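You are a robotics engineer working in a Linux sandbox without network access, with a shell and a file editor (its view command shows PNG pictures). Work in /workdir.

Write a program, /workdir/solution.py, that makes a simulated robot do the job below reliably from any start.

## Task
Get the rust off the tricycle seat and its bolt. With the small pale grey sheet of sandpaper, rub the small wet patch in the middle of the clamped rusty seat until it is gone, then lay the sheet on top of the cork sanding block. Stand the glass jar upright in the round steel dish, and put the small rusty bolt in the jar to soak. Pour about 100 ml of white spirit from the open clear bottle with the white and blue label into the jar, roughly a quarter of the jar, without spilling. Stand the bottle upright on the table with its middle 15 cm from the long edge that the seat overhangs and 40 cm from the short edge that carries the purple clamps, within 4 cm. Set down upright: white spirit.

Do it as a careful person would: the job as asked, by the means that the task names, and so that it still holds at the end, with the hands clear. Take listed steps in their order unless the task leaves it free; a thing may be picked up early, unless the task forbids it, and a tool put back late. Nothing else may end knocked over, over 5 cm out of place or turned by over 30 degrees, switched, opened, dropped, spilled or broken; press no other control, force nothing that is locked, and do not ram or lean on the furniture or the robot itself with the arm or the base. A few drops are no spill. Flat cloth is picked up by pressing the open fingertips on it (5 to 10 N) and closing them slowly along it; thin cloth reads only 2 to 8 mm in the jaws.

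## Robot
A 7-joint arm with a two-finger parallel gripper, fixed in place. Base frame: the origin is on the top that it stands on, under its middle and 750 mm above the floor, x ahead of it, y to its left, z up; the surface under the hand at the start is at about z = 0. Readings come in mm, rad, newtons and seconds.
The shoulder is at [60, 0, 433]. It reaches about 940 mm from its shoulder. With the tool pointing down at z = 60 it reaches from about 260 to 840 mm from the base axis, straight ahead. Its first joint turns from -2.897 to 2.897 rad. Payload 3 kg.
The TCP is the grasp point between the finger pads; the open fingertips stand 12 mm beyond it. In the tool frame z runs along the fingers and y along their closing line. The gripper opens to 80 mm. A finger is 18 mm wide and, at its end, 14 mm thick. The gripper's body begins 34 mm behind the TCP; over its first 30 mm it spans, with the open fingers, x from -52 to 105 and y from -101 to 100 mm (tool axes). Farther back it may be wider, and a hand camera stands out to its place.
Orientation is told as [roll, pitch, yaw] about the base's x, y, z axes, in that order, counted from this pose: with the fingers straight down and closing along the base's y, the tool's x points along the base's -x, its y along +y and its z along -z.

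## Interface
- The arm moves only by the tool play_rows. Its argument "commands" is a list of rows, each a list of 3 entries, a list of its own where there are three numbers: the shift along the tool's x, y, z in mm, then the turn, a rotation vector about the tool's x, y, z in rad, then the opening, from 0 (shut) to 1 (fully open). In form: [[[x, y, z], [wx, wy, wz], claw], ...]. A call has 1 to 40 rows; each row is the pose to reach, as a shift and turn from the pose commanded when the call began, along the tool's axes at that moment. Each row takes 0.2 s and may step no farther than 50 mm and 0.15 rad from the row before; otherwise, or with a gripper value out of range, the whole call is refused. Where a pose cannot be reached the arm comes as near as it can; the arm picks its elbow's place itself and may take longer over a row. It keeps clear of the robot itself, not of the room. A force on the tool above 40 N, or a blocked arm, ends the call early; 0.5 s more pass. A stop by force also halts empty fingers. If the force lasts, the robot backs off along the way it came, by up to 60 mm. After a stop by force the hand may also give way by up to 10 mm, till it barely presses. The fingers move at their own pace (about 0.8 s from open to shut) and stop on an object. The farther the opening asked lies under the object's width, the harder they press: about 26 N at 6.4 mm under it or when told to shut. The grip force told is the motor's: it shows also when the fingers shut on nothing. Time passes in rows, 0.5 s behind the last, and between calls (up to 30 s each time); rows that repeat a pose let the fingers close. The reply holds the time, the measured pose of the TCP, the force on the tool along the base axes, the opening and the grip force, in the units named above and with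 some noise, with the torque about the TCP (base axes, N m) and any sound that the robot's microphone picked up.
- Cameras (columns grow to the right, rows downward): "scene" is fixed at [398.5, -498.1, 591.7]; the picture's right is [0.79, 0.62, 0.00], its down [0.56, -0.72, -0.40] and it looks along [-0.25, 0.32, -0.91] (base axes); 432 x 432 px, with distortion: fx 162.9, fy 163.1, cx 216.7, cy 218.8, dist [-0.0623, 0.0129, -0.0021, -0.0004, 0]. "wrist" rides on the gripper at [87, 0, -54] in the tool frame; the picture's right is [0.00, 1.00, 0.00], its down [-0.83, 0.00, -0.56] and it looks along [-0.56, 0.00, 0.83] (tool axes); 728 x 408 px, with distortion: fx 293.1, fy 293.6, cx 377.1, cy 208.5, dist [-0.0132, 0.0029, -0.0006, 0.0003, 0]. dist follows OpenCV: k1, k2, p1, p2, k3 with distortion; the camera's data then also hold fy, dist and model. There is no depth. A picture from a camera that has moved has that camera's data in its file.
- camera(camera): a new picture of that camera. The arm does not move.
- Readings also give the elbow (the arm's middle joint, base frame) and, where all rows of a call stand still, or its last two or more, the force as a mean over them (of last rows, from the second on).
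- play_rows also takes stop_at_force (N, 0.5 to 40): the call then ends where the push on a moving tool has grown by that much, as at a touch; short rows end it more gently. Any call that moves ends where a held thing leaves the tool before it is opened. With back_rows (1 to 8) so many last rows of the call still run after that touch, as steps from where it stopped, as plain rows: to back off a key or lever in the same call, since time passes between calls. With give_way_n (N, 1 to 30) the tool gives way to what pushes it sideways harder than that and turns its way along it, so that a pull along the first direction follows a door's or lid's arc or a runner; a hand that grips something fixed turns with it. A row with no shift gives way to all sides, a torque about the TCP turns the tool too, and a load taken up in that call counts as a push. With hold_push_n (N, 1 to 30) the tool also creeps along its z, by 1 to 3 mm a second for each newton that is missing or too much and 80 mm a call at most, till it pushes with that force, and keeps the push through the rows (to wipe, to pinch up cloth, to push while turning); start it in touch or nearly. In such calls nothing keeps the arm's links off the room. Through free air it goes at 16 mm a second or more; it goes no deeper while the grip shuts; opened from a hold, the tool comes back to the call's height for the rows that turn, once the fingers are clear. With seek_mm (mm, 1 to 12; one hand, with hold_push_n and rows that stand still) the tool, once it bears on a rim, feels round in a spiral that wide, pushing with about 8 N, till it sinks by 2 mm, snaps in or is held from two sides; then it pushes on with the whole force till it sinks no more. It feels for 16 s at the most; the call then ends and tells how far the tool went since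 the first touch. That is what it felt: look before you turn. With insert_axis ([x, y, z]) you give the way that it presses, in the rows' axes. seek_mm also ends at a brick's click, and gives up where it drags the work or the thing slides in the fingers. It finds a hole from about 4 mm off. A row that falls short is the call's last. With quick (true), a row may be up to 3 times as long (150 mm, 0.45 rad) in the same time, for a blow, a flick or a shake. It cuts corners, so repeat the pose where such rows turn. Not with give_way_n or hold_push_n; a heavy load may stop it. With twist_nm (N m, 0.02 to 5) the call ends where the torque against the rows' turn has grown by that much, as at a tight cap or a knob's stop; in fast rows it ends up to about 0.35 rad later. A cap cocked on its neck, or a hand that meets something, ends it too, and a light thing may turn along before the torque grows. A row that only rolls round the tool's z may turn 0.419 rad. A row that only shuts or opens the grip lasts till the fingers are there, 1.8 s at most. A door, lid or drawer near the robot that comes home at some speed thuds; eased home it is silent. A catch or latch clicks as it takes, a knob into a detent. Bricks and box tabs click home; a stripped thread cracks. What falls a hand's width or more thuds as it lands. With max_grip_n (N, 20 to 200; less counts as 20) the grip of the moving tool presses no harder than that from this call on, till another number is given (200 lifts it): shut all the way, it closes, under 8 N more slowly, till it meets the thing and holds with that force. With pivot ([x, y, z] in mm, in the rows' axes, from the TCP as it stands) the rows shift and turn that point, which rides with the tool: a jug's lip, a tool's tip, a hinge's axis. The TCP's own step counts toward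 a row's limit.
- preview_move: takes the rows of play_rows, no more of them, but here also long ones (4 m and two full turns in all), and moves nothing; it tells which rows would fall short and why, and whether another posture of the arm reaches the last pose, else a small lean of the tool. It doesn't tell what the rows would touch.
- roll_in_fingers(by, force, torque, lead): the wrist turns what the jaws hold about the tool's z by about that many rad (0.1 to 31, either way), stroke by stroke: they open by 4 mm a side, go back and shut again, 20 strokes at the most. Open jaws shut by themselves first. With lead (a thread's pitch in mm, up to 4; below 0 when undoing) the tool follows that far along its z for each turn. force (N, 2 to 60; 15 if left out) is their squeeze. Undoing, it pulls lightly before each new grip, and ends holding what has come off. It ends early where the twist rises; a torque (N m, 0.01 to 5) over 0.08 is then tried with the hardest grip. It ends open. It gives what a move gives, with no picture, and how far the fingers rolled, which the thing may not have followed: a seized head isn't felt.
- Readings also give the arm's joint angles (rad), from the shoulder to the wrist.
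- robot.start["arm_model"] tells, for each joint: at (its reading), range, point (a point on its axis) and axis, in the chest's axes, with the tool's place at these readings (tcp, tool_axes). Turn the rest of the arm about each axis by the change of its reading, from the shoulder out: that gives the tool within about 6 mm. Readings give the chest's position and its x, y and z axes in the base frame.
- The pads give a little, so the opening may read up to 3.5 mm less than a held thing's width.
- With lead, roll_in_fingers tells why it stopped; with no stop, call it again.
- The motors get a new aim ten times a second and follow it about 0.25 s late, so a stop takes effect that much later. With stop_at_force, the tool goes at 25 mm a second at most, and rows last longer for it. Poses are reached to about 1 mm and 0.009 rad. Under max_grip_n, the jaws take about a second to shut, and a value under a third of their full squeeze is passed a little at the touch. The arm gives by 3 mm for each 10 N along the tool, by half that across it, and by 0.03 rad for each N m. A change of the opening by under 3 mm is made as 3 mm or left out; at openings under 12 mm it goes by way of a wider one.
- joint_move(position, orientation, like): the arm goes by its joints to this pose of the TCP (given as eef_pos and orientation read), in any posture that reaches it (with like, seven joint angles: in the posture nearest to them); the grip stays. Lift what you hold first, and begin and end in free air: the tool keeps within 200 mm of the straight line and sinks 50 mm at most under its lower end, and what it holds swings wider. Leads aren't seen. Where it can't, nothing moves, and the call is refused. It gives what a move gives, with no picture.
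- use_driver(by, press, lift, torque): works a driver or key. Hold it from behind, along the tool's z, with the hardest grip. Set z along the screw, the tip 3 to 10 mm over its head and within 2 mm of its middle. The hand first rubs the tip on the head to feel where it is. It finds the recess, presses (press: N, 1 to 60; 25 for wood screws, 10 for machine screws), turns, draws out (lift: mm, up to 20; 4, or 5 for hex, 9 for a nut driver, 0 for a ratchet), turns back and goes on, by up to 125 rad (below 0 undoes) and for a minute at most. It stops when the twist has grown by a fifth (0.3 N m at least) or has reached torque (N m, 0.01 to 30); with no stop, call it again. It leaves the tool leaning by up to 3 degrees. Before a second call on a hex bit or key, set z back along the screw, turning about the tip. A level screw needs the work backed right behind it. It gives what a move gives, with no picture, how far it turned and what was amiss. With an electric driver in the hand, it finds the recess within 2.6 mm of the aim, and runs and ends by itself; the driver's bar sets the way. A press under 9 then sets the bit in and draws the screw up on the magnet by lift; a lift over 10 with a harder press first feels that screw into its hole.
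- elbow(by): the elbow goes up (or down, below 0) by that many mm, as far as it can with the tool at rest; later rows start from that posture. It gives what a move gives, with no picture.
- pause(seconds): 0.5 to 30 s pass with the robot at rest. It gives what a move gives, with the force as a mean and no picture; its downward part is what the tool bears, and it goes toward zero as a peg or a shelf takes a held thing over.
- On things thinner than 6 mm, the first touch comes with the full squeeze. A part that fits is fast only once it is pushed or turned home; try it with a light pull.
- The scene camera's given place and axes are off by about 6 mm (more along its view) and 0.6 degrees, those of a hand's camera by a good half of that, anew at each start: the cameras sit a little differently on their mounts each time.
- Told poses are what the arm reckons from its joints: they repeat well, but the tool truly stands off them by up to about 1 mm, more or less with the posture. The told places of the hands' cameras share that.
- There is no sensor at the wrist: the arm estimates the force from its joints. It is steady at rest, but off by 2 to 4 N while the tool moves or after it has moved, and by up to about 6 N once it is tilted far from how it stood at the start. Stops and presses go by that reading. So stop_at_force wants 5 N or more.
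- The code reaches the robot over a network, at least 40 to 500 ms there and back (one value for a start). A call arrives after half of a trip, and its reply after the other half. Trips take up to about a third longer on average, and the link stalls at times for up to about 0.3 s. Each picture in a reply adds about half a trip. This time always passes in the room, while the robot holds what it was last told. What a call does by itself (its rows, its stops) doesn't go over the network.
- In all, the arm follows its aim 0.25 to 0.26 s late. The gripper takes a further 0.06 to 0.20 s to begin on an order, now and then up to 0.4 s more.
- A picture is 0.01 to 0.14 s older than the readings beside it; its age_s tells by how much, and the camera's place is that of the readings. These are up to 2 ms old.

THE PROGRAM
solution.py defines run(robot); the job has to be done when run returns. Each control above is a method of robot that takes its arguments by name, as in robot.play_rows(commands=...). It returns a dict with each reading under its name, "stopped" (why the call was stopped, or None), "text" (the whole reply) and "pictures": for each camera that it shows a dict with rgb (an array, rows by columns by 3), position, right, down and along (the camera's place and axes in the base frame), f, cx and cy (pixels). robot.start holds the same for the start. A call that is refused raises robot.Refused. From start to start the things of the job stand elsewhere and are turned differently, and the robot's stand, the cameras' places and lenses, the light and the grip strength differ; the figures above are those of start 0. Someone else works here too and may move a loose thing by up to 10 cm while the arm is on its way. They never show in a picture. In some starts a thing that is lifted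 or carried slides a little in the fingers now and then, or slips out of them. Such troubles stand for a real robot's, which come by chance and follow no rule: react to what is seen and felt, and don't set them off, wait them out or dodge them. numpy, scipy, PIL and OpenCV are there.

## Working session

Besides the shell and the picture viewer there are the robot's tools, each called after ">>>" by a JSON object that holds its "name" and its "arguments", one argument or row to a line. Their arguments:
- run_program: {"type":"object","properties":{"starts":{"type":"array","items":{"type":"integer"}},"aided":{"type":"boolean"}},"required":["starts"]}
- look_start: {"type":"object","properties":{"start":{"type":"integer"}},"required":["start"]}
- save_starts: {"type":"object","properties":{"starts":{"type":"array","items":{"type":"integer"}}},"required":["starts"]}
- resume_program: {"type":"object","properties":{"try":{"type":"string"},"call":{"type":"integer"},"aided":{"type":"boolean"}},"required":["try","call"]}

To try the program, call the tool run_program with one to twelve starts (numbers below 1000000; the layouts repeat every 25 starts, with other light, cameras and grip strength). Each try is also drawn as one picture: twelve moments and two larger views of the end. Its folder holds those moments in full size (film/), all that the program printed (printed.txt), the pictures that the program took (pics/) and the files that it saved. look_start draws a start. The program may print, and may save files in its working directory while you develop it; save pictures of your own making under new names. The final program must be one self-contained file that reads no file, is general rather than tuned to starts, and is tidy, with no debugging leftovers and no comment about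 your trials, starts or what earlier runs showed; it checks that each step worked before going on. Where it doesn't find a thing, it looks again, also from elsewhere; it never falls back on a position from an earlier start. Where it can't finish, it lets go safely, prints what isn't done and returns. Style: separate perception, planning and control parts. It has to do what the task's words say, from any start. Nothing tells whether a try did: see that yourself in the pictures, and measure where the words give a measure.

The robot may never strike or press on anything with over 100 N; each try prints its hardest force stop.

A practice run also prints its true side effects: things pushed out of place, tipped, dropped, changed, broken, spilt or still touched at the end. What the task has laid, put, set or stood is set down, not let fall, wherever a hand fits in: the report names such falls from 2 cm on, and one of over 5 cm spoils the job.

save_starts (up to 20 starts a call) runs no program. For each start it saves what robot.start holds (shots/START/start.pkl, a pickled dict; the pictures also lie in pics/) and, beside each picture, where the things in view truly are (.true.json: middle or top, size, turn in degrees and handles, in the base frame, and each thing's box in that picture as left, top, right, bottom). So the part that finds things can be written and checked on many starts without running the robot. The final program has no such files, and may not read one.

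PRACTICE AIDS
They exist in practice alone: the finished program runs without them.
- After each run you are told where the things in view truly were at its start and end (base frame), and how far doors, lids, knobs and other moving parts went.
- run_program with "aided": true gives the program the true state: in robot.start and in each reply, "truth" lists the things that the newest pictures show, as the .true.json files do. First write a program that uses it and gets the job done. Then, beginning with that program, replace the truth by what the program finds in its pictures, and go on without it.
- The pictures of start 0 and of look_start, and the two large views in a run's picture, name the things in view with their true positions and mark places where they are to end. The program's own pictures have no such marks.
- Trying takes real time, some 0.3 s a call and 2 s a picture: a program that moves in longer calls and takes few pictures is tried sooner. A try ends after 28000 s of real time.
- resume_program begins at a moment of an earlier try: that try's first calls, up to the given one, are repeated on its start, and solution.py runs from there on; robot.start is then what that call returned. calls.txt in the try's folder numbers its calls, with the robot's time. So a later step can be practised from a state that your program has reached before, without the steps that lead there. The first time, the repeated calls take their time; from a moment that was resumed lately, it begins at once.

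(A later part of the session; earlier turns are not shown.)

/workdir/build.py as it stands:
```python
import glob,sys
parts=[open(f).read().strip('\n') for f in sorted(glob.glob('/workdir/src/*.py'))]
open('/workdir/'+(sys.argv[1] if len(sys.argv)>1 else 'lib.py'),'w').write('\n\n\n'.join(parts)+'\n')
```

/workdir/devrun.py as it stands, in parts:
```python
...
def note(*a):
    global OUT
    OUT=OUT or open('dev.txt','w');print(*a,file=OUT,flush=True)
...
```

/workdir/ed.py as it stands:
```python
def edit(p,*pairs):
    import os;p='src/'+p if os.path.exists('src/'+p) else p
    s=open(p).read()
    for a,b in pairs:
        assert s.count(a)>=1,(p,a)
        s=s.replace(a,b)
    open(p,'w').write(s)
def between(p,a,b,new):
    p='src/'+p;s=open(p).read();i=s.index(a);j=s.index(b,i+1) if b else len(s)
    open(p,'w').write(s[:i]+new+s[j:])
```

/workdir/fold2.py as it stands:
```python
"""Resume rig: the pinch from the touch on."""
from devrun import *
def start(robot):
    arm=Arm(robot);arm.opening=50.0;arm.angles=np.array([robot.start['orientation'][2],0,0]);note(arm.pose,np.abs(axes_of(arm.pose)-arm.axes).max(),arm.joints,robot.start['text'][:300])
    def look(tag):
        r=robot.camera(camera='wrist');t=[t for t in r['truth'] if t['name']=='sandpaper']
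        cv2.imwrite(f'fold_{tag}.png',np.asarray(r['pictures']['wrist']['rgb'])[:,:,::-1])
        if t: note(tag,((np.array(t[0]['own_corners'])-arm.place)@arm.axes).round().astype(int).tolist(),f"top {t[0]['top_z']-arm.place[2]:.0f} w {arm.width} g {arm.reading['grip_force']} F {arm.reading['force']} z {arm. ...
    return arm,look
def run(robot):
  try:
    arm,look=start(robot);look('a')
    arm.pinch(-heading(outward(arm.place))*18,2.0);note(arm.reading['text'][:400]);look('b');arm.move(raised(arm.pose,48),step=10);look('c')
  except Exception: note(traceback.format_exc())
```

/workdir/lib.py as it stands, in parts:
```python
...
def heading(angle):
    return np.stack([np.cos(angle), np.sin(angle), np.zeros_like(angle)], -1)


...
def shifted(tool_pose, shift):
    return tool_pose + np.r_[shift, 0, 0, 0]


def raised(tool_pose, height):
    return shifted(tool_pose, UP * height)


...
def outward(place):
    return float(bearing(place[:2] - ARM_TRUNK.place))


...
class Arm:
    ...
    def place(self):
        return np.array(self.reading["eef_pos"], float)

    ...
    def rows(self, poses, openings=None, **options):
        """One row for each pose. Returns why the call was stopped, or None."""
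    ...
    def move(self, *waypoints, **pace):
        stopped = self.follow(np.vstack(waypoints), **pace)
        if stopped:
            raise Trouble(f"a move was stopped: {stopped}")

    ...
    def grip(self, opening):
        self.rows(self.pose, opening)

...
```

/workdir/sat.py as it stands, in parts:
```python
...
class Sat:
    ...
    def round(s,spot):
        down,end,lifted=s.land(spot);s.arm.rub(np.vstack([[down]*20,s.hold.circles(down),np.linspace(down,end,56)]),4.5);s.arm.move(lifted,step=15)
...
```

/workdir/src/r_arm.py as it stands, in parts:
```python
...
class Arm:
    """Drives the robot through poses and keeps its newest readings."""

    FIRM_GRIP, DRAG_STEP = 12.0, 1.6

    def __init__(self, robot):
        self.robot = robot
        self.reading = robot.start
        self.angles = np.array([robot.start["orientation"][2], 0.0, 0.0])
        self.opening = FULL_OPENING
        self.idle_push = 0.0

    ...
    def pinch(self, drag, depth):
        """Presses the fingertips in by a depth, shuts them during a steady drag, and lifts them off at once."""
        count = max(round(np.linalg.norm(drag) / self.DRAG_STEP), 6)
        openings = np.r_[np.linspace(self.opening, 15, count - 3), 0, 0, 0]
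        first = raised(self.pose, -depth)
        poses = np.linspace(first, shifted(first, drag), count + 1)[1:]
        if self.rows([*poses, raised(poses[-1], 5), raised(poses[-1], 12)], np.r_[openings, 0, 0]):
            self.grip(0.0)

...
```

>>> {"name": "resume_program", "arguments": {
  "try": "083_start554",
  "call": 65,
  "aided": true
}}

```text
start 554: the program ran to its end; ended at 197 s after 5 calls; force stops 0; side effects: sandpaper is still touched; picture: runs/087_start554/film.png
truly, at the start (base frame, mm): sandpaper middle [219.0, 318.0, 1.0], its own corners [[173.0, 324.0, 0.0], [245.0, 280.0, 0.0], [265.0, 312.0, 0.0], [194.0, 357.0, 0.0]], 100% lying open; sanding block middle [505.0, 350.0, 15.0], turned -40.0 degrees; glass jar middle [59.0, 293.0, 50.0], turned 114.0 degrees; steel parts dish middle [249.0, -7.0, 21.0], turned -148.0 degrees; rusty bolt middle [268.0, 339.0, 15.0], turned -3.0 degrees; white spirit bottle middle [368.0, 373.0, 122.0], turned 39.0 degrees; work table top [530.0, 7.0, 0.0], turned -45.0 degrees; side bar clamp middle [86.0, 574.0, -112.0], turned -32.0 degrees; tricycle seat middle [243.0, 597.0, 8.0], turned -45.0 degrees; side clamp release lever middle [53.0, 594.0, -40.0], turned to -0.0 degrees (shut 0.0, open 12.0); side clamp jaw middle [58.0, 592.0, -72.0], slid to 45.6 (shut 0.0, open 195.0)
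truly, at the end (base frame, mm): sandpaper middle [208.0, 304.0, 55.0], its own corners [[177.0, 301.0, 44.0], [216.0, 277.0, 47.0], [238.0, 307.0, 51.0], [197.0, 333.0, 43.0]], 66% lying open; sanding block middle [505.0, 350.0, 15.0], turned -40.0 degrees; glass jar middle [59.0, 293.0, 50.0], turned 114.0 degrees; steel parts dish middle [249.0, -7.0, 21.0], turned -148.0 degrees; rusty bolt middle [268.0, 339.0, 15.0], turned -3.0 degrees; white spirit bottle middle [368.0, 373.0, 122.0], turned 39.0 degrees; work table top [530.0, 7.0, 0.0], turned -45.0 degrees; side bar clamp middle [86.0, 574.0, -112.0], turned -32.0 degrees; tricycle seat middle [243.0, 597.0, 8.0], turned -45.0 degrees; side clamp release lever middle [53.0, 594.0, -40.0], turned to -0.0 degrees (shut 0.0, open 12.0); side clamp jaw middle [58.0, 592.0, -72.0], slid to 45.6 (shut 0.0, open 195.0); battery pack middle [438.0, 28.0, 28.0], turned -45.0 degrees; lamp button middle [558.0, 172.0, 145.0], slid to -0.0 (shut 0.0, open 4.0); cordless drill middle [458.0, 9.0, 146.0], turned -45.0 degrees; work lamp middle [575.0, 154.0, 142.0], turned 133.0 degrees; battery pack middle [575.0, 154.0, 28.0], turned 133.0 degrees
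truly, parts that move: side clamp release lever turns from 0 (shut) to 12 (open) degrees: -0 at the start, -0 to -0 on the way, -0 at the end; side clamp jaw slides from 0 (shut) to 195 (open) mm: 45.6 at the start, 45.6 to 45.6 on the way, 45.6 at the end; cordless drill gear slider slides from 0 (shut) to 14 (open) mm: 0 at the start, 0 to 0 on the way, 0 at the end; lamp head turns from -30 (shut) to 30 (open) degrees: 0 at the start, 0 to 0 on the way, 0 at the end; cordless drill reversing slider slides from 0 (shut) to 6 (open) mm: 0 at the start, 0 to 0 on the way, 0 at the end; lamp button slides from 0 (shut) to 4 (open) mm: -0 at the start, -0 to -0 on the way, -0 at the end; cordless drill wire brush turns from 0 (shut) to 360 (open) degrees: 0 at the start, 0 to 0 on the way, 0 at the end; corner clamp release lever turns from 0 (shut) to 12 (open) degrees: -0 at the start, -0 to -0 on the way, -0 at the end
```

```bash
cd /workdir && cp old/sol_083.py solution.py; cat runs/087_*/dev.txt | cut -c1-250
```

```text
[218.5 318.6  13.5  -2.1   0.    0. ] 0.0019999986666669337 [ 1.2  0.8 -0.2  2.6 -0.7 -0.2 -2.4] clock: 190.2
eef_pos: [218.5, 318.6, 13.5]
orientation: [0.002, 0.0, -2.127]
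force: [0.6, 0.1, 1.5]
moment: [-0.08, 0.08, 0.0]
gripper_width: 49.9
grip_force: 0.1
joint angles: [1.21, 0.754, -0.229, 2.576, -0.728, -0.232, -2.4]
elbow: [174.0, 251.0, 608.1]
joints allow a turn about the tool's z of: 
a [[-19, -41, 13], [-19, 43, 14], [19, 43, 14], [19, -41, 13]] top -12 w 49.9 g 0.1 F [0.6, 0.1, 1.5] z 13.5 t 190.2
clock: 194.1
eef_pos: [210.6, 301.8, 22.9]
orientation: [-0.002, 0.009, -2.135]
force: [-0.2, 1.1, -0.1]
moment: [-0.18, 0.06, -0.03]
gripper_width: 2.2
grip_force: 5.2
joint angles: [1.271, 0.731, -0.284, 2.644, -0.716, -0.293, -2.398]
elbow: [162.0, 250.8, 615.1]
joints allow a turn about the tool's z of: [2.967, -1.92]
chest position: [0.1, -0.1, 433.0]
chest axes: [[1.0, 0.0, 0.0], [0.0, 1.0, 
b [[-19, -30, 23], [-19, 19, 23], [19, 20, 19], [20, -31, 23]] top -3 w 2.2 g 5.2 F [-0.2, 1.1, -0.1] z 22.9 t 194.1
c [[-19, -28, 27], [-19, 18, 23], [18, 21, 20], [19, -28, 28]] top -2 w 2.2 g 5.4 F [0.0, 1.5, -1.6] z 71.3 t 196.6
```

```bash
cd /workdir && cat > solution.py <<'E'
import sys;sys.path.insert(0,'/workdir')
from fold2 import *
def run(robot):
    arm,look=start(robot);drag=-heading(outward(arm.place))*18;o=np.r_[np.linspace(50,26,7),0,0,0,0];first=raised(arm.pose,-2)
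    P=np.linspace(first,shifted(first,drag),len(o)+1)[1:];note(arm.rows([*P,raised(P[-1],5),raised(P[-1],12)],np.r_[o,0,0]));look('b')
    arm.move(raised(arm.pose,48),step=10);look('c')
E
```

```text
(no output)
```

>>> {"name": "resume_program", "arguments": {
  "try": "083_start554",
  "call": 65,
  "aided": true
}}

```text
start 554: the program ran to its end; ended at 197 s after 4 calls; force stops 0; side effects: sandpaper is still touched; picture: runs/088_start554/film.png
truly, at the start (base frame, mm): sandpaper middle [219.0, 318.0, 1.0], its own corners [[173.0, 324.0, 0.0], [245.0, 280.0, 0.0], [265.0, 312.0, 0.0], [194.0, 357.0, 0.0]], 100% lying open; sanding block middle [505.0, 350.0, 15.0], turned -40.0 degrees; glass jar middle [59.0, 293.0, 50.0], turned 114.0 degrees; steel parts dish middle [249.0, -7.0, 21.0], turned -148.0 degrees; rusty bolt middle [268.0, 339.0, 15.0], turned -3.0 degrees; white spirit bottle middle [368.0, 373.0, 122.0], turned 39.0 degrees; work table top [530.0, 7.0, 0.0], turned -45.0 degrees; side bar clamp middle [86.0, 574.0, -112.0], turned -32.0 degrees; tricycle seat middle [243.0, 597.0, 8.0], turned -45.0 degrees; side clamp release lever middle [53.0, 594.0, -40.0], turned to -0.0 degrees (shut 0.0, open 12.0); side clamp jaw middle [58.0, 592.0, -72.0], slid to 45.6 (shut 0.0, open 195.0)
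truly, at the end (base frame, mm): sandpaper middle [208.0, 304.0, 56.0], its own corners [[177.0, 301.0, 45.0], [217.0, 277.0, 47.0], [238.0, 307.0, 52.0], [197.0, 334.0, 44.0]], 65% lying open; sanding block middle [505.0, 350.0, 15.0], turned -40.0 degrees; glass jar middle [59.0, 293.0, 50.0], turned 114.0 degrees; steel parts dish middle [249.0, -7.0, 21.0], turned -148.0 degrees; rusty bolt middle [268.0, 339.0, 15.0], turned -3.0 degrees; white spirit bottle middle [368.0, 373.0, 122.0], turned 39.0 degrees; work table top [530.0, 7.0, 0.0], turned -45.0 degrees; side bar clamp middle [86.0, 574.0, -112.0], turned -32.0 degrees; tricycle seat middle [243.0, 597.0, 8.0], turned -45.0 degrees; side clamp release lever middle [53.0, 594.0, -40.0], turned to -0.0 degrees (shut 0.0, open 12.0); side clamp jaw middle [58.0, 592.0, -72.0], slid to 45.6 (shut 0.0, open 195.0); battery pack middle [438.0, 28.0, 28.0], turned -45.0 degrees; lamp button middle [558.0, 172.0, 145.0], slid to -0.0 (shut 0.0, open 4.0); cordless drill middle [458.0, 9.0, 146.0], turned -45.0 degrees; work lamp middle [575.0, 154.0, 142.0], turned 133.0 degrees; battery pack middle [575.0, 154.0, 28.0], turned 133.0 degrees
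truly, parts that move: side clamp release lever turns from 0 (shut) to 12 (open) degrees: -0 at the start, -0 to -0 on the way, -0 at the end; side clamp jaw slides from 0 (shut) to 195 (open) mm: 45.6 at the start, 45.6 to 45.6 on the way, 45.6 at the end; lamp button slides from 0 (shut) to 4 (open) mm: -0 at the start, -0 to -0 on the way, -0 at the end
```

```bash
cd /workdir && cp old/sol_083.py solution.py; tail -n 3 runs/088_*/dev.txt | cut -c1-250
```

```text
None
b [[-19, -30, 24], [-19, 18, 24], [18, 21, 19], [19, -30, 24]] top -3 w 2.2 g 5.6 F [-1.1, -0.3, -1.7] z 23.8 t 193.7
c [[-19, -28, 27], [-19, 19, 25], [18, 21, 20], [19, -28, 28]] top -3 w 2.2 g 6.8 F [-0.1, 1.5, -0.4] z 71.8 t 196.1
```

```bash
cd /workdir && cat > solution.py <<'E'
import sys;sys.path.insert(0,'/workdir')
from fold2 import *
def run(robot):
    arm,look=start(robot);d=-heading(outward(arm.place))*1.6;z=arm.place[2]-2
    for k,o in enumerate(([50,50,45,40],[35,30],[25,20],[15,15],[0,0,0])):
        P=np.array([shifted(arm.pose,d*(i+1)) for i in range(len(o))])
        if k==0: P[:,2]=z
        note(arm.rows(P,np.array(o,float)));look(f'p{k}')
    arm.move(raised(arm.pose,48),step=10);look('c')
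E
```

```text
(no output)
```

>>> {"name": "resume_program", "arguments": {
  "try": "083_start554",
  "call": 65,
  "aided": true
}}

```text
start 554: the program ran to its end; ended at 202 s after 12 calls; force stops 0; side effects: sandpaper is still touched; picture: runs/089_start554/film.png
truly, at the start (base frame, mm): sandpaper middle [219.0, 318.0, 1.0], its own corners [[173.0, 324.0, 0.0], [245.0, 280.0, 0.0], [265.0, 312.0, 0.0], [194.0, 357.0, 0.0]], 100% lying open; sanding block middle [505.0, 350.0, 15.0], turned -40.0 degrees; glass jar middle [59.0, 293.0, 50.0], turned 114.0 degrees; steel parts dish middle [249.0, -7.0, 21.0], turned -148.0 degrees; rusty bolt middle [268.0, 339.0, 15.0], turned -3.0 degrees; white spirit bottle middle [368.0, 373.0, 122.0], turned 39.0 degrees; work table top [530.0, 7.0, 0.0], turned -45.0 degrees; side bar clamp middle [86.0, 574.0, -112.0], turned -32.0 degrees; tricycle seat middle [243.0, 597.0, 8.0], turned -45.0 degrees; side clamp release lever middle [53.0, 594.0, -40.0], turned to -0.0 degrees (shut 0.0, open 12.0); side clamp jaw middle [58.0, 592.0, -72.0], slid to 45.6 (shut 0.0, open 195.0)
truly, at the end (base frame, mm): sandpaper middle [210.0, 300.0, 46.0], its own corners [[185.0, 293.0, 33.0], [213.0, 276.0, 32.0], [233.0, 308.0, 32.0], [206.0, 325.0, 32.0]], 49% lying open; sanding block middle [505.0, 350.0, 15.0], turned -40.0 degrees; glass jar middle [59.0, 293.0, 50.0], turned 114.0 degrees; steel parts dish middle [249.0, -7.0, 21.0], turned -148.0 degrees; rusty bolt middle [268.0, 339.0, 15.0], turned -3.0 degrees; white spirit bottle middle [368.0, 373.0, 122.0], turned 39.0 degrees; work table top [530.0, 7.0, 0.0], turned -45.0 degrees; side bar clamp middle [86.0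, 574.0, -112.0], turned -32.0 degrees; tricycle seat middle [243.0, 597.0, 8.0], turned -45.0 degrees; side clamp release lever middle [53.0, 594.0, -40.0], turned to -0.0 degrees (shut 0.0, open 12.0); side clamp jaw middle [58.0, 592.0, -72.0], slid to 45.6 (shut 0.0, open 195.0); battery pack middle [438.0, 28.0, 28.0], turned -45.0 degrees; lamp button middle [558.0, 172.0, 145.0], slid to -0.0 (shut 0.0, open 4.0); cordless drill middle [458.0, 9.0, 146.0], turned -45.0 degrees; battery pack middle [575.0, 154.0, 28.0], turned 133.0 degrees; work lamp middle [575.0, 154.0, 142.0], turned 133.0 degrees
truly, parts that move: side clamp release lever turns from 0 (shut) to 12 (open) degrees: -0 at the start, -0 to -0 on the way, -0 at the end; side clamp jaw slides from 0 (shut) to 195 (open) mm: 45.6 at the start, 45.6 to 45.6 on the way, 45.6 at the end; lamp button slides from 0 (shut) to 4 (open) mm: -0 at the start, -0 to -0 on the way, -0 at the end
```

```bash
cd /workdir && cp old/sol_083.py solution.py; tail -n 11 runs/089_*/dev.txt | grep -v None | cut -c1-250; python - <<'E'
import cv2,glob,numpy as np
ims=[cv2.imread(f)[170:408,227:527] for f in ['runs/087_start554/fold_a.png']+sorted(glob.glob('runs/089_*/fold_p*.png'))]
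cv2.imwrite('v/a.png',np.vstack([np.hstack(ims[:3]),np.hstack(ims[3:])]))
E
```

```text
p0 [[-19, -38, 13], [-19, 38, 13], [18, 38, 14], [20, -37, 14]] top -0 w 40.0 g 0.4 F [0.5, 1.7, 6.4] z 13.5 t 191.8
p1 [[-18, -33, 14], [-19, 33, 13], [18, 33, 13], [19, -32, 14]] top 4 w 30.0 g 0.8 F [0.8, 1.3, 4.9] z 13.6 t 193.6
p2 [[-19, -28, 13], [-19, 28, 14], [18, 28, 14], [19, -28, 13]] top 6 w 19.9 g 0.1 F [1.0, 1.5, 5.0] z 13.5 t 195.2
p3 [[-19, -25, 14], [-19, 25, 14], [18, 25, 13], [19, -24, 13]] top 8 w 14.1 g 0.1 F [0.5, 2.2, 5.0] z 13.5 t 196.9
p4 [[-19, -21, 13], [-18, 21, 13], [20, 21, 13], [19, -21, 13]] top 8 w 2.1 g 28.9 F [0.7, 2.1, 6.0] z 13.3 t 198.8
c [[-19, -17, 26], [-18, 15, 27], [19, 15, 27], [20, -17, 27]] top 8 w 2.1 g 28.7 F [-0.3, 0.3, -1.8] z 59.0 t 201.3
```

View /workdir/v/a.png

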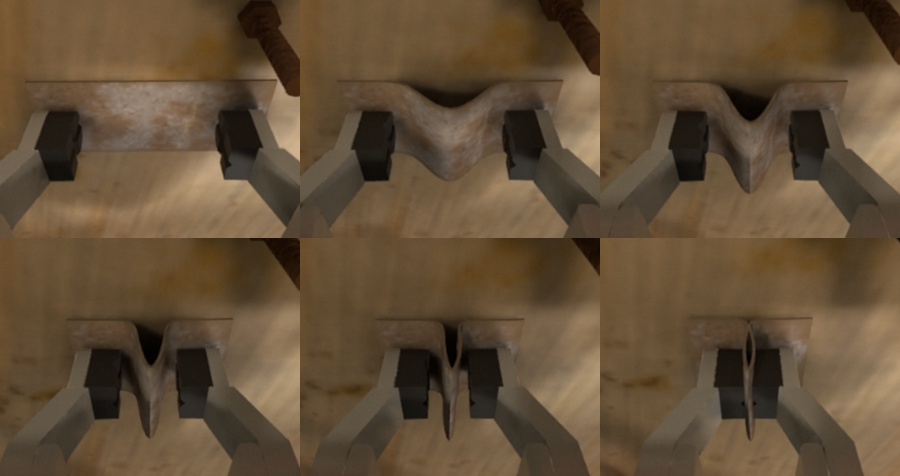

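```bash
cd /workdir; cat > solution.py <<'E'
import sys;sys.path.insert(0,'/workdir')
from fold2 import *
def run(robot):
    arm,look=start(robot);drag=-heading(outward(arm.place))*18;o=np.r_[np.linspace(50,15,8),0,0,0];first=raised(arm.pose,-2)
    P=np.linspace(first,shifted(first,drag),len(o)+1)[1:];note(arm.rows(P,o));look('b')
    arm.grip(0.0);look('b2')
    arm.move(raised(arm.pose,48),step=10);look('c')
E
```

```text
(no output)
```

>>> {"name": "resume_program", "arguments": {
  "try": "083_start554",
  "call": 65,
  "aided": true
}}

```text
start 554: the program ran to its end; ended at 198 s after 6 calls; force stops 0; side effects: sandpaper is still touched; picture: runs/090_start554/film.png
truly, at the start (base frame, mm): sandpaper middle [219.0, 318.0, 1.0], its own corners [[173.0, 324.0, 0.0], [245.0, 280.0, 0.0], [265.0, 312.0, 0.0], [194.0, 357.0, 0.0]], 100% lying open; sanding block middle [505.0, 350.0, 15.0], turned -40.0 degrees; glass jar middle [59.0, 293.0, 50.0], turned 114.0 degrees; steel parts dish middle [249.0, -7.0, 21.0], turned -148.0 degrees; rusty bolt middle [268.0, 339.0, 15.0], turned -3.0 degrees; white spirit bottle middle [368.0, 373.0, 122.0], turned 39.0 degrees; work table top [530.0, 7.0, 0.0], turned -45.0 degrees; side bar clamp middle [86.0, 574.0, -112.0], turned -32.0 degrees; tricycle seat middle [243.0, 597.0, 8.0], turned -45.0 degrees; side clamp release lever middle [53.0, 594.0, -40.0], turned to -0.0 degrees (shut 0.0, open 12.0); side clamp jaw middle [58.0, 592.0, -72.0], slid to 45.6 (shut 0.0, open 195.0)
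truly, at the end (base frame, mm): sandpaper middle [208.0, 304.0, 45.0], its own corners [[176.0, 301.0, 33.0], [216.0, 277.0, 37.0], [238.0, 307.0, 41.0], [196.0, 333.0, 33.0]], 66% lying open; sanding block middle [505.0, 350.0, 15.0], turned -40.0 degrees; glass jar middle [59.0, 293.0, 50.0], turned 114.0 degrees; steel parts dish middle [249.0, -7.0, 21.0], turned -148.0 degrees; rusty bolt middle [268.0, 339.0, 15.0], turned -3.0 degrees; white spirit bottle middle [368.0, 373.0, 122.0], turned 39.0 degrees; work table top [530.0, 7.0, 0.0], turned -45.0 degrees; side bar clamp middle [86.0, 574.0, -112.0], turned -32.0 degrees; tricycle seat middle [243.0, 597.0, 8.0], turned -45.0 degrees; side clamp release lever middle [53.0, 594.0, -40.0], turned to -0.0 degrees (shut 0.0, open 12.0); side clamp jaw middle [58.0, 592.0, -72.0], slid to 45.6 (shut 0.0, open 195.0); battery pack middle [438.0, 28.0, 28.0], turned -45.0 degrees; lamp button middle [558.0, 172.0, 145.0], slid to -0.0 (shut 0.0, open 4.0); cordless drill middle [458.0, 9.0, 146.0], turned -45.0 degrees; battery pack middle [575.0, 154.0, 28.0], turned 133.0 degrees; work lamp middle [575.0, 154.0, 142.0], turned 133.0 degrees
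truly, parts that move: side clamp release lever turns from 0 (shut) to 12 (open) degrees: -0 at the start, -0 to -0 on the way, -0 at the end; side clamp jaw slides from 0 (shut) to 195 (open) mm: 45.6 at the start, 45.6 to 45.6 on the way, 45.6 at the end; lamp button slides from 0 (shut) to 4 (open) mm: -0 at the start, -0 to -0 on the way, -0 at the end
```

```bash
cd /workdir && cp old/sol_083.py solution.py; tail -n 4 runs/090_*/dev.txt | cut -c1-250
```

```text
None
b [[-18, -32, 13], [-19, 21, 13], [19, 21, 14], [20, -32, 13]] top -3 w 2.2 g 6.5 F [0.4, 2.4, 5.0] z 13.6 t 193.2
b2 [[-19, -31, 14], [-19, 22, 14], [20, 21, 14], [20, -32, 13]] top -3 w 2.2 g 6.8 F [-0.5, 1.1, 3.3] z 13.6 t 194.7
c [[-19, -29, 28], [-18, 18, 24], [19, 21, 20], [19, -28, 28]] top -2 w 2.2 g 6.5 F [-0.6, 0.7, -0.5] z 61.1 t 197.7
```

```bash
cd /workdir && cat > solution.py <<'E'
import sys;sys.path.insert(0,'/workdir')
from fold2 import *
def run(robot):
    arm,look=start(robot);drag=-heading(outward(arm.place))*18;o=np.r_[50,50,np.linspace(50,15,8),0,0,0];first=raised(arm.pose,-2)
    P=np.linspace(first,shifted(first,drag),len(o)+1)[1:];note(arm.rows([*P,raised(P[-1],5),raised(P[-1],12)],np.r_[o,0,0]));look('b')
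    arm.move(raised(arm.pose,48),step=10);look('c')
E
```

```text
(no output)
```

>>> {"name": "resume_program", "arguments": {
  "try": "083_start554",
  "call": 65,
  "aided": true
}}

```text
start 554: the program ran to its end; ended at 197 s after 4 calls; force stops 0; side effects: sandpaper is still touched; picture: runs/091_start554/film.png
truly, at the start (base frame, mm): sandpaper middle [219.0, 318.0, 1.0], its own corners [[173.0, 324.0, 0.0], [245.0, 280.0, 0.0], [265.0, 312.0, 0.0], [194.0, 357.0, 0.0]], 100% lying open; sanding block middle [505.0, 350.0, 15.0], turned -40.0 degrees; glass jar middle [59.0, 293.0, 50.0], turned 114.0 degrees; steel parts dish middle [249.0, -7.0, 21.0], turned -148.0 degrees; rusty bolt middle [268.0, 339.0, 15.0], turned -3.0 degrees; white spirit bottle middle [368.0, 373.0, 122.0], turned 39.0 degrees; work table top [530.0, 7.0, 0.0], turned -45.0 degrees; side bar clamp middle [86.0, 574.0, -112.0], turned -32.0 degrees; tricycle seat middle [243.0, 597.0, 8.0], turned -45.0 degrees; side clamp release lever middle [53.0, 594.0, -40.0], turned to -0.0 degrees (shut 0.0, open 12.0); side clamp jaw middle [58.0, 592.0, -72.0], slid to 45.6 (shut 0.0, open 195.0)
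truly, at the end (base frame, mm): sandpaper middle [211.0, 302.0, 58.0], its own corners [[187.0, 295.0, 45.0], [214.0, 278.0, 44.0], [234.0, 310.0, 45.0], [207.0, 327.0, 44.0]], 47% lying open; sanding block middle [505.0, 350.0, 15.0], turned -40.0 degrees; glass jar middle [59.0, 293.0, 50.0], turned 114.0 degrees; steel parts dish middle [249.0, -7.0, 21.0], turned -148.0 degrees; rusty bolt middle [268.0, 339.0, 15.0], turned -3.0 degrees; white spirit bottle middle [368.0, 373.0, 122.0], turned 39.0 degrees; work table top [530.0, 7.0, 0.0], turned -45.0 degrees; side bar clamp middle [86.0, 574.0, -112.0], turned -32.0 degrees; tricycle seat middle [243.0, 597.0, 8.0], turned -45.0 degrees; side clamp release lever middle [53.0, 594.0, -40.0], turned to -0.0 degrees (shut 0.0, open 12.0); side clamp jaw middle [58.0, 592.0, -72.0], slid to 45.6 (shut 0.0, open 195.0); battery pack middle [438.0, 28.0, 28.0], turned -45.0 degrees; lamp button middle [558.0, 172.0, 145.0], slid to -0.0 (shut 0.0, open 4.0); cordless drill middle [458.0, 9.0, 146.0], turned -45.0 degrees; work lamp middle [575.0, 154.0, 142.0], turned 133.0 degrees; battery pack middle [575.0, 154.0, 28.0], turned 133.0 degrees
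truly, parts that move: side clamp release lever turns from 0 (shut) to 12 (open) degrees: -0 at the start, -0 to -0 on the way, -0 at the end; side clamp jaw slides from 0 (shut) to 195 (open) mm: 45.6 at the start, 45.6 to 45.6 on the way, 45.6 at the end; lamp button slides from 0 (shut) to 4 (open) mm: -0 at the start, -0 to -0 on the way, -0 at the end
```

```bash
cd /workdir && cp old/sol_083.py solution.py; tail -n 3 runs/091_*/dev.txt | cut -c1-250
```

```text
None
b [[-19, -19, 24], [-19, 18, 23], [20, 18, 24], [19, -19, 24]] top 7 w 2.1 g 28.5 F [-0.8, 0.9, -0.6] z 23.6 t 194.1
c [[-19, -17, 27], [-19, 16, 28], [19, 16, 27], [19, -16, 28]] top 7 w 2.1 g 29.7 F [-0.1, 1.3, -1.2] z 71.8 t 196.6
```

```bash
cd /workdir && export OMP_NUM_THREADS=1 OPENBLAS_NUM_THREADS=1 && python - <<'E'
from ed import edit
edit('src/r_arm.py',
('FIRM_GRIP, DRAG_STEP = 12.0, 1.6','FIRM_GRIP, DRAG_STEP = 12.0, 1.4'),
('''        """Presses the fingertips in by a depth, shuts them during a steady drag, and lifts them off at once."""
        count = max(round(np.linalg.norm(drag) / self.DRAG_STEP), 6)
        openings = np.r_[np.linspace(self.opening, 15, count - 3), 0, 0, 0]
''','''        """Presses the fingertips in by a depth during a steady drag, shuts them once they bear, and lifts them off."""
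        count = max(round(np.linalg.norm(drag) / self.DRAG_STEP), 8)
        openings = np.r_[self.opening, self.opening, np.linspace(self.opening, 15, count - 5), 0, 0, 0]
'''))
E
python build.py && python build.py solution.py && cp solution.py old/sol_092.py && diff old/sol_083.py solution.py; awk 'length>120' solution.py | wc -l
```

```text
1783c1783
<     FIRM_GRIP, DRAG_STEP = 12.0, 1.6
---
>     FIRM_GRIP, DRAG_STEP = 12.0, 1.4
1893,1895c1893,1895
<         """Presses the fingertips in by a depth, shuts them during a steady drag, and lifts them off at once."""
<         count = max(round(np.linalg.norm(drag) / self.DRAG_STEP), 6)
<         openings = np.r_[np.linspace(self.opening, 15, count - 3), 0, 0, 0]
---
>         """Presses the fingertips in by a depth during a steady drag, shuts them once they bear, and lifts them off."""
>         count = max(round(np.linalg.norm(drag) / self.DRAG_STEP), 8)
>         openings = np.r_[self.opening, self.opening, np.linspace(self.opening, 15, count - 5), 0, 0, 0]
0
```

>>> {"name": "run_program", "arguments": {
  "starts": [579,582,567,571,576]
}}

```text
start 579: the program ran to its end; ended at 633 s after 191 calls; force stops 0; side effects: none; picture: runs/092_start579/film.png
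truly, at the start (base frame, mm): sandpaper middle [219.0, 318.0, 1.0], its own corners [[173.0, 324.0, 0.0], [245.0, 280.0, 0.0], [265.0, 312.0, 0.0], [194.0, 357.0, 0.0]], 100% lying open; sanding block middle [505.0, 350.0, 15.0], turned -40.0 degrees; glass jar middle [59.0, 293.0, 50.0], turned 114.0 degrees; steel parts dish middle [249.0, -7.0, 21.0], turned -148.0 degrees; rusty bolt middle [268.0, 339.0, 15.0], turned -3.0 degrees; white spirit bottle middle [368.0, 373.0, 122.0], turned 39.0 degrees; work table top [530.0, 7.0, 0.0], turned -45.0 degrees; cordless drill gear slider middle [451.0, 16.0, 238.0], slid to 0.0 (shut 0.0, open 14.0); lamp head middle [570.0, 159.0, 218.0], turned to 0.0 degrees (shut -30.0, open 30.0); cordless drill middle [458.0, 9.0, 146.0], turned -45.0 degrees; lamp button middle [558.0, 172.0, 145.0], slid to -0.0 (shut 0.0, open 4.0); work lamp middle [575.0, 154.0, 142.0], turned 133.0 degrees; cordless drill wire brush middle [560.0, -93.0, 202.0], turned to 0.0 degrees (shut 0.0, open 360.0); grey primer can cap middle [702.0, 130.0, 186.0], turned -35.0 degrees; battery pack middle [438.0, 28.0, 28.0], turned -45.0 degrees; battery pack middle [575.0, 154.0, 28.0], turned 133.0 degrees
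truly, at the end (base frame, mm): sandpaper middle [505.0, 352.0, 35.0], its own corners [[470.0, 375.0, 35.0], [507.0, 310.0, 36.0], [540.0, 328.0, 36.0], [502.0, 395.0, 36.0]], 100% lying open; sanding block middle [505.0, 349.0, 15.0], turned -40.0 degrees; glass jar middle [265.0, -5.0, 64.0], turned 46.0 degrees; steel parts dish middle [249.0, -7.0, 21.0], turned -148.0 degrees; white spirit bottle middle [392.0, 323.0, 122.0], turned -37.0 degrees; work table top [530.0, 7.0, 0.0], turned -45.0 degrees; lamp head middle [570.0, 159.0, 218.0], turned to 0.0 degrees (shut -30.0, open 30.0); lamp button middle [558.0, 172.0, 145.0], slid to -0.0 (shut 0.0, open 4.0); work lamp middle [575.0, 154.0, 142.0], turned 133.0 degrees; tricycle seat middle [243.0, 597.0, 8.0], turned -45.0 degrees; cordless drill gear slider middle [451.0, 16.0, 238.0], slid to 0.0 (shut 0.0, open 14.0); cordless drill reversing slider middle [447.0, 24.0, 158.0], slid to 0.0 (shut 0.0, open 6.0); battery pack middle [575.0, 154.0, 28.0], turned 133.0 degrees; cordless drill middle [458.0, 9.0, 146.0], turned -45.0 degrees; grey primer can cap middle [702.0, 130.0, 186.0], turned -35.0 degrees
truly, parts that move: cordless drill gear slider slides from 0 (shut) to 14 (open) mm: 0 at the start, 0 to 0 on the way, 0 at the end; lamp head turns from -30 (shut) to 30 (open) degrees: 0 at the start, 0 to 0 on the way, 0 at the end; lamp button slides from 0 (shut) to 4 (open) mm: -0 at the start, -0 to -0 on the way, -0 at the end; cordless drill wire brush turns from 0 (shut) to 360 (open) degrees: 0 at the start, 0 to 0 on the way, 0 at the end; cordless drill reversing slider slides from 0 (shut) to 6 (open) mm: 0 at the start, 0 to 0 on the way, 0 at the end; side clamp release lever turns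 from 0 (shut) to 12 (open) degrees: -0 at the start, -0 to -0 on the way, -0 at the end; corner clamp release lever turns from 0 (shut) to 12 (open) degrees: -0 at the start, -0 to -0 on the way, -0 at the end; side clamp jaw slides from 0 (shut) to 195 (open) mm: 45.6 at the start, 45.6 to 45.6 on the way, 45.6 at the end
All steps are carried out.
Left on the seat: wet spots that the soaked sheet does not take up, about 32% of the patch's area.

start 582: the program ran to its end; ended at 644 s after 222 calls; force stops 0; side effects: none; picture: runs/092_start582/film.png
truly, at the start (base frame, mm): sandpaper middle [361.0, 177.0, 1.0], its own corners [[315.0, 183.0, 0.0], [386.0, 139.0, 0.0], [406.0, 171.0, 0.0], [335.0, 215.0, 0.0]], 100% lying open; sanding block middle [619.0, 237.0, 15.0], turned 46.0 degrees; glass jar middle [180.0, 319.0, 50.0], turned -161.0 degrees; steel parts dish middle [298.0, -68.0, 21.0], turned -33.0 degrees; white spirit bottle middle [573.0, 106.0, 122.0], turned -45.0 degrees; work table top [672.0, -134.0, 0.0], turned -45.0 degrees; lamp head middle [712.0, 17.0, 218.0], turned to 0.0 degrees (shut -30.0, open 30.0)
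truly, at the end (base frame, mm): glass jar middle [291.0, -84.0, 64.0], turned 110.0 degrees; steel parts dish middle [297.0, -68.0, 21.0], turned -32.0 degrees; white spirit bottle middle [516.0, 170.0, 122.0], turned -135.0 degrees; work table top [672.0, -134.0, 0.0], turned -45.0 degrees; lamp head middle [712.0, 17.0, 218.0], turned to 0.0 degrees (shut -30.0, open 30.0); lamp button middle [700.0, 30.0, 145.0], slid to -0.0 (shut 0.0, open 4.0); work lamp middle [716.0, 12.0, 142.0], turned 133.0 degrees; tricycle seat middle [385.0, 455.0, 8.0], turned -45.0 degrees; cordless drill gear slider middle [593.0, -126.0, 238.0], slid to 0.0 (shut 0.0, open 14.0); cordless drill reversing slider middle [588.0, -117.0, 158.0], slid to 0.0 (shut 0.0, open 6.0); cordless drill middle [599.0, -132.0, 146.0], turned -45.0 degrees; battery pack middle [716.0, 12.0, 28.0], turned 133.0 degrees; grey primer can cap middle [844.0, -12.0, 186.0], turned -35.0 degrees; battery pack middle [580.0, -113.0, 28.0], turned -45.0 degrees
truly, parts that move: lamp head turns from -30 (shut) to 30 (open) degrees: 0 at the start, 0 to 0 on the way, 0 at the end; cordless drill gear slider slides from 0 (shut) to 14 (open) mm: 0 at the start, 0 to 0 on the way, 0 at the end; cordless drill reversing slider slides from 0 (shut) to 6 (open) mm: 0 at the start, 0 to 0 on the way, 0 at the end; lamp button slides from 0 (shut) to 4 (open) mm: -0 at the start, -0 to -0 on the way, -0 at the end; cordless drill wire brush turns from 0 (shut) to 360 (open) degrees: 0 at the start, 0 to 0 on the way, 0 at the end; side clamp release lever turns from 0 (shut) to 12 (open) degrees: -0 at the start, -0 to -0 on the way, -0 at the end; corner clamp release lever turns from 0 (shut) to 12 (open) degrees: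 -0 at the start, -0 to -0 on the way, -0 at the end; side clamp jaw slides from 0 (shut) to 195 (open) mm: 45.6 at the start, 45.6 to 45.6 on the way, 45.6 at the end
Trouble: the jar is not under the bottle
All steps are carried out.
Left on the seat: wet spots that the soaked sheet does not take up, about 39% of the patch's area.

start 567: the program ran to its end; ended at 681 s after 231 calls; force stops 0; side effects: none; picture: runs/092_start567/film.png
truly, at the start (base frame, mm): sandpaper middle [354.0, -184.0, 1.0], its own corners [[360.0, -138.0, 0.0], [315.0, -209.0, 0.0], [347.0, -229.0, 0.0], [392.0, -158.0, 0.0]], 100% lying open; sanding block middle [462.0, -274.0, 15.0], turned 117.0 degrees; glass jar middle [357.0, -53.0, 50.0], turned 170.0 degrees; steel parts dish middle [146.0, -218.0, 21.0], turned -124.0 degrees; rusty bolt middle [341.0, -256.0, 15.0], turned -122.0 degrees; white spirit bottle middle [333.0, -390.0, 122.0], turned 179.0 degrees; work table top [43.0, -495.0, 0.0], turned -135.0 degrees; lamp head middle [194.0, -535.0, 218.0], turned to 0.0 degrees (shut -30.0, open 30.0); cordless drill gear slider middle [51.0, -416.0, 238.0], slid to 0.0 (shut 0.0, open 14.0)
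truly, at the end (base frame, mm): sandpaper middle [453.0, -267.0, 35.0], its own corners [[487.0, -291.0, 41.0], [453.0, -225.0, 41.0], [419.0, -242.0, 42.0], [454.0, -310.0, 41.0]], 100% lying open; sanding block middle [461.0, -271.0, 15.0], turned 117.0 degrees; glass jar middle [162.0, -223.0, 64.0], turned 102.0 degrees; steel parts dish middle [146.0, -218.0, 21.0], turned -124.0 degrees; white spirit bottle middle [359.0, -351.0, 122.0], turned 105.0 degrees; work table top [43.0, -495.0, 0.0], turned -135.0 degrees; lamp head middle [194.0, -535.0, 218.0], turned to 0.0 degrees (shut -30.0, open 30.0); lamp button middle [207.0, -523.0, 145.0], slid to -0.0 (shut 0.0, open 4.0); work lamp middle [189.0, -539.0, 142.0], turned 43.0 degrees; tricycle seat middle [632.0, -208.0, 8.0], turned -135.0 degrees; cordless drill gear slider middle [51.0, -416.0, 238.0], slid to 0.0 (shut 0.0, open 14.0); cordless drill reversing slider middle [59.0, -412.0, 158.0], slid to 0.0 (shut 0.0, open 6.0); battery pack middle [189.0, -539.0, 28.0], turned 43.0 degrees; cordless drill middle [44.0, -423.0, 146.0], turned -135.0 degrees; grey primer can cap middle [165.0, -667.0, 186.0], turned -125.0 degrees
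truly, parts that move: lamp head turns from -30 (shut) to 30 (open) degrees: 0 at the start, 0 to 0 on the way, 0 at the end; cordless drill gear slider slides from 0 (shut) to 14 (open) mm: 0 at the start, 0 to 0 on the way, 0 at the end; lamp button slides from 0 (shut) to 4 (open) mm: -0 at the start, -0 to -0 on the way, -0 at the end; cordless drill wire brush turns from 0 (shut) to 360 (open) degrees: 0 at the start, 0 to 0 on the way, 0 at the end; side clamp release lever turns from 0 (shut) to 12 (open) degrees: -0 at the start, -0 to -0 on the way, -0 at the end; corner clamp release lever turns from 0 (shut) to 12 (open) degrees: -0 at the start, -0 to -0 on the way, -0 at the end; side clamp jaw slides from 0 (shut) to 195 (open) mm: 45.6 at the start, 45.6 to 45.6 on the way, 45.6 at the end; corner clamp jaw slides from 0 (shut) to 195 (open) mm: 45.6 at the start, 45.6 to 45.6 on the way, 45.6 at the end
Trouble: the jar is not in the fingers
All steps are carried out.
Left on the seat: wet spots that the soaked sheet does not take up, about 41% of the patch's area.

start 571: the program ran to its end; ended at 529 s after 199 calls; force stops 0; side effects: none; picture: runs/092_start571/film.png
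truly, at the start (base frame, mm): sandpaper middle [361.0, 177.0, 1.0], its own corners [[315.0, 183.0, 0.0], [386.0, 138.0, 0.0], [406.0, 171.0, 0.0], [335.0, 215.0, 0.0]], 100% lying open; sanding block middle [445.0, 265.0, 15.0], turned 137.0 degrees; glass jar middle [302.0, 101.0, 50.0], turned -144.0 degrees; steel parts dish middle [358.0, -168.0, 21.0], turned 118.0 degrees; white spirit bottle middle [649.0, 147.0, 122.0], turned 171.0 degrees; work table top [672.0, -134.0, 0.0], turned -45.0 degrees; cordless drill gear slider middle [593.0, -126.0, 238.0], slid to 0.0 (shut 0.0, open 14.0); cordless drill middle [599.0, -133.0, 146.0], turned -45.0 degrees; cordless drill reversing slider middle [588.0, -117.0, 158.0], slid to 0.0 (shut 0.0, open 6.0); cordless drill wire brush middle [702.0, -235.0, 202.0], turned to 0.0 degrees (shut 0.0, open 360.0); lamp head middle [712.0, 17.0, 218.0], turned to 0.0 degrees (shut -30.0, open 30.0); lamp button middle [700.0, 30.0, 145.0], slid to -0.0 (shut 0.0, open 4.0); battery pack middle [580.0, -113.0, 28.0], turned -45.0 degrees; work lamp middle [716.0, 12.0, 142.0], turned 133.0 degrees; grey primer can cap middle [844.0, -12.0, 186.0], turned -35.0 degrees; flat screwdriver middle [619.0, -301.0, 15.0], turned 137.0 degrees
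truly, at the end (base frame, mm): sandpaper middle [460.0, 252.0, 35.0], its own corners [[427.0, 263.0, 35.0], [471.0, 218.0, 30.0], [492.0, 249.0, 30.0], [456.0, 286.0, 31.0]], 79% lying open; sanding block middle [449.0, 261.0, 15.0], turned 137.0 degrees; glass jar middle [346.0, -166.0, 64.0], turned -129.0 degrees; steel parts dish middle [358.0, -168.0, 21.0], turned 118.0 degrees; white spirit bottle middle [531.0, 184.0, 122.0], turned 105.0 degrees; work table top [672.0, -134.0, 0.0], turned -45.0 degrees; lamp head middle [712.0, 17.0, 218.0], turned to 0.0 degrees (shut -30.0, open 30.0); lamp button middle [700.0, 30.0, 145.0], slid to -0.0 (shut 0.0, open 4.0); work lamp middle [716.0, 12.0, 142.0], turned 133.0 degrees; tricycle seat middle [385.0, 455.0, 8.0], turned -45.0 degrees; cordless drill gear slider middle [593.0, -126.0, 238.0], slid to 0.0 (shut 0.0, open 14.0); cordless drill reversing slider middle [588.0, -117.0, 158.0], slid to 0.0 (shut 0.0, open 6.0); battery pack middle [716.0, 12.0, 28.0], turned 133.0 degrees; cordless drill middle [599.0, -133.0, 146.0], turned -45.0 degrees; grey primer can cap middle [844.0, -12.0, 186.0], turned -35.0 degrees
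truly, parts that move: cordless drill gear slider slides from 0 (shut) to 14 (open) mm: 0 at the start, 0 to 0 on the way, 0 at the end; cordless drill reversing slider slides from 0 (shut) to 6 (open) mm: 0 at the start, 0 to 0 on the way, 0 at the end; cordless drill wire brush turns from 0 (shut) to 360 (open) degrees: 0 at the start, 0 to 0 on the way, 0 at the end; lamp head turns from -30 (shut) to 30 (open) degrees: 0 at the start, 0 to 0 on the way, 0 at the end; lamp button slides from 0 (shut) to 4 (open) mm: -0 at the start, -0 to -0 on the way, -0 at the end; cordless drill trigger slides from 0 (shut) to 9 (open) mm: -0 at the start, -0 to -0 on the way, -0 at the end; side clamp release lever turns from 0 (shut) to 12 (open) degrees: -0 at the start, -0 to -0 on the way, -0 at the end; corner clamp release lever turns from 0 (shut) to 12 (open) degrees: -0 at the start, -0 to -0 on the way, -0 at the end
All steps are carried out.
Left on the seat: wet spots that the soaked sheet does not take up, about 41% of the patch's area.

start 576: the program ran to its end; ended at 521 s after 190 calls; force stops 0; side effects: none; picture: runs/092_start576/film.png
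truly, at the start (base frame, mm): sandpaper middle [460.0, -78.0, 1.0], its own corners [[466.0, -32.0, 0.0], [421.0, -103.0, 0.0], [454.0, -123.0, 0.0], [498.0, -52.0, 0.0]], 100% lying open; sanding block middle [542.0, -146.0, 15.0], turned 105.0 degrees; glass jar middle [370.0, 145.0, 50.0], turned -171.0 degrees; steel parts dish middle [249.0, -40.0, 21.0], turned -48.0 degrees; rusty bolt middle [429.0, -195.0, 15.0], turned -118.0 degrees; white spirit bottle middle [478.0, -260.0, 122.0], turned 165.0 degrees; lamp head middle [300.0, -429.0, 218.0], turned to 0.0 degrees (shut -30.0, open 30.0); lamp button middle [313.0, -417.0, 145.0], slid to -0.0 (shut 0.0, open 4.0); cordless drill middle [150.0, -316.0, 146.0], turned -135.0 degrees; work lamp middle [295.0, -433.0, 142.0], turned 43.0 degrees; grey primer can cap middle [271.0, -561.0, 186.0], turned -125.0 degrees; battery pack middle [295.0, -433.0, 28.0], turned 43.0 degrees
truly, at the end (base frame, mm): sandpaper middle [542.0, -148.0, 35.0], its own corners [[568.0, -180.0, 41.0], [551.0, -106.0, 40.0], [515.0, -117.0, 39.0], [531.0, -189.0, 39.0]], 100% lying open; sanding block middle [542.0, -146.0, 15.0], turned 104.0 degrees; glass jar middle [268.0, -40.0, 64.0], turned -163.0 degrees; steel parts dish middle [249.0, -40.0, 21.0], turned -48.0 degrees; white spirit bottle middle [465.0, -247.0, 122.0], turned 105.0 degrees; work table top [149.0, -389.0, 0.0], turned -135.0 degrees; lamp head middle [300.0, -429.0, 218.0], turned to 0.0 degrees (shut -30.0, open 30.0); lamp button middle [313.0, -417.0, 145.0], slid to -0.0 (shut 0.0, open 4.0); work lamp middle [295.0, -433.0, 142.0], turned 43.0 degrees; tricycle seat middle [738.0, -102.0, 8.0], turned -135.0 degrees; cordless drill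 gear slider middle [157.0, -310.0, 238.0], slid to 0.0 (shut 0.0, open 14.0); cordless drill reversing slider middle [166.0, -305.0, 158.0], slid to 0.0 (shut 0.0, open 6.0); cordless drill middle [150.0, -316.0, 146.0], turned -135.0 degrees; battery pack middle [295.0, -433.0, 28.0], turned 43.0 degrees; grey primer can cap middle [271.0, -561.0, 186.0], turned -125.0 degrees
truly, parts that move: lamp head turns from -30 (shut) to 30 (open) degrees: 0 at the start, 0 to 0 on the way, 0 at the end; lamp button slides from 0 (shut) to 4 (open) mm: -0 at the start, -0 to -0 on the way, -0 at the end; cordless drill gear slider slides from 0 (shut) to 14 (open) mm: 0 at the start, 0 to 0 on the way, 0 at the end; cordless drill reversing slider slides from 0 (shut) to 6 (open) mm: 0 at the start, 0 to 0 on the way, 0 at the end; cordless drill wire brush turns from 0 (shut) to 360 (open) degrees: 0 at the start, 0 to 0 on the way, 0 at the end; cordless drill trigger slides from 0 (shut) to 9 (open) mm: -0 at the start, -0 to -0 on the way, -0 at the end; side clamp release lever turns from 0 (shut) to 12 (open) degrees: -0 at the start, -0 to -0 on the way, -0 at the end; corner clamp release lever turns from 0 (shut) to 12 (open) degrees: -0 at the start, -0 to -0 on the way, -0 at the end
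All steps are carried out.
Left on the seat: wet spots that the soaked sheet does not take up, about 29% of the patch's area.
```

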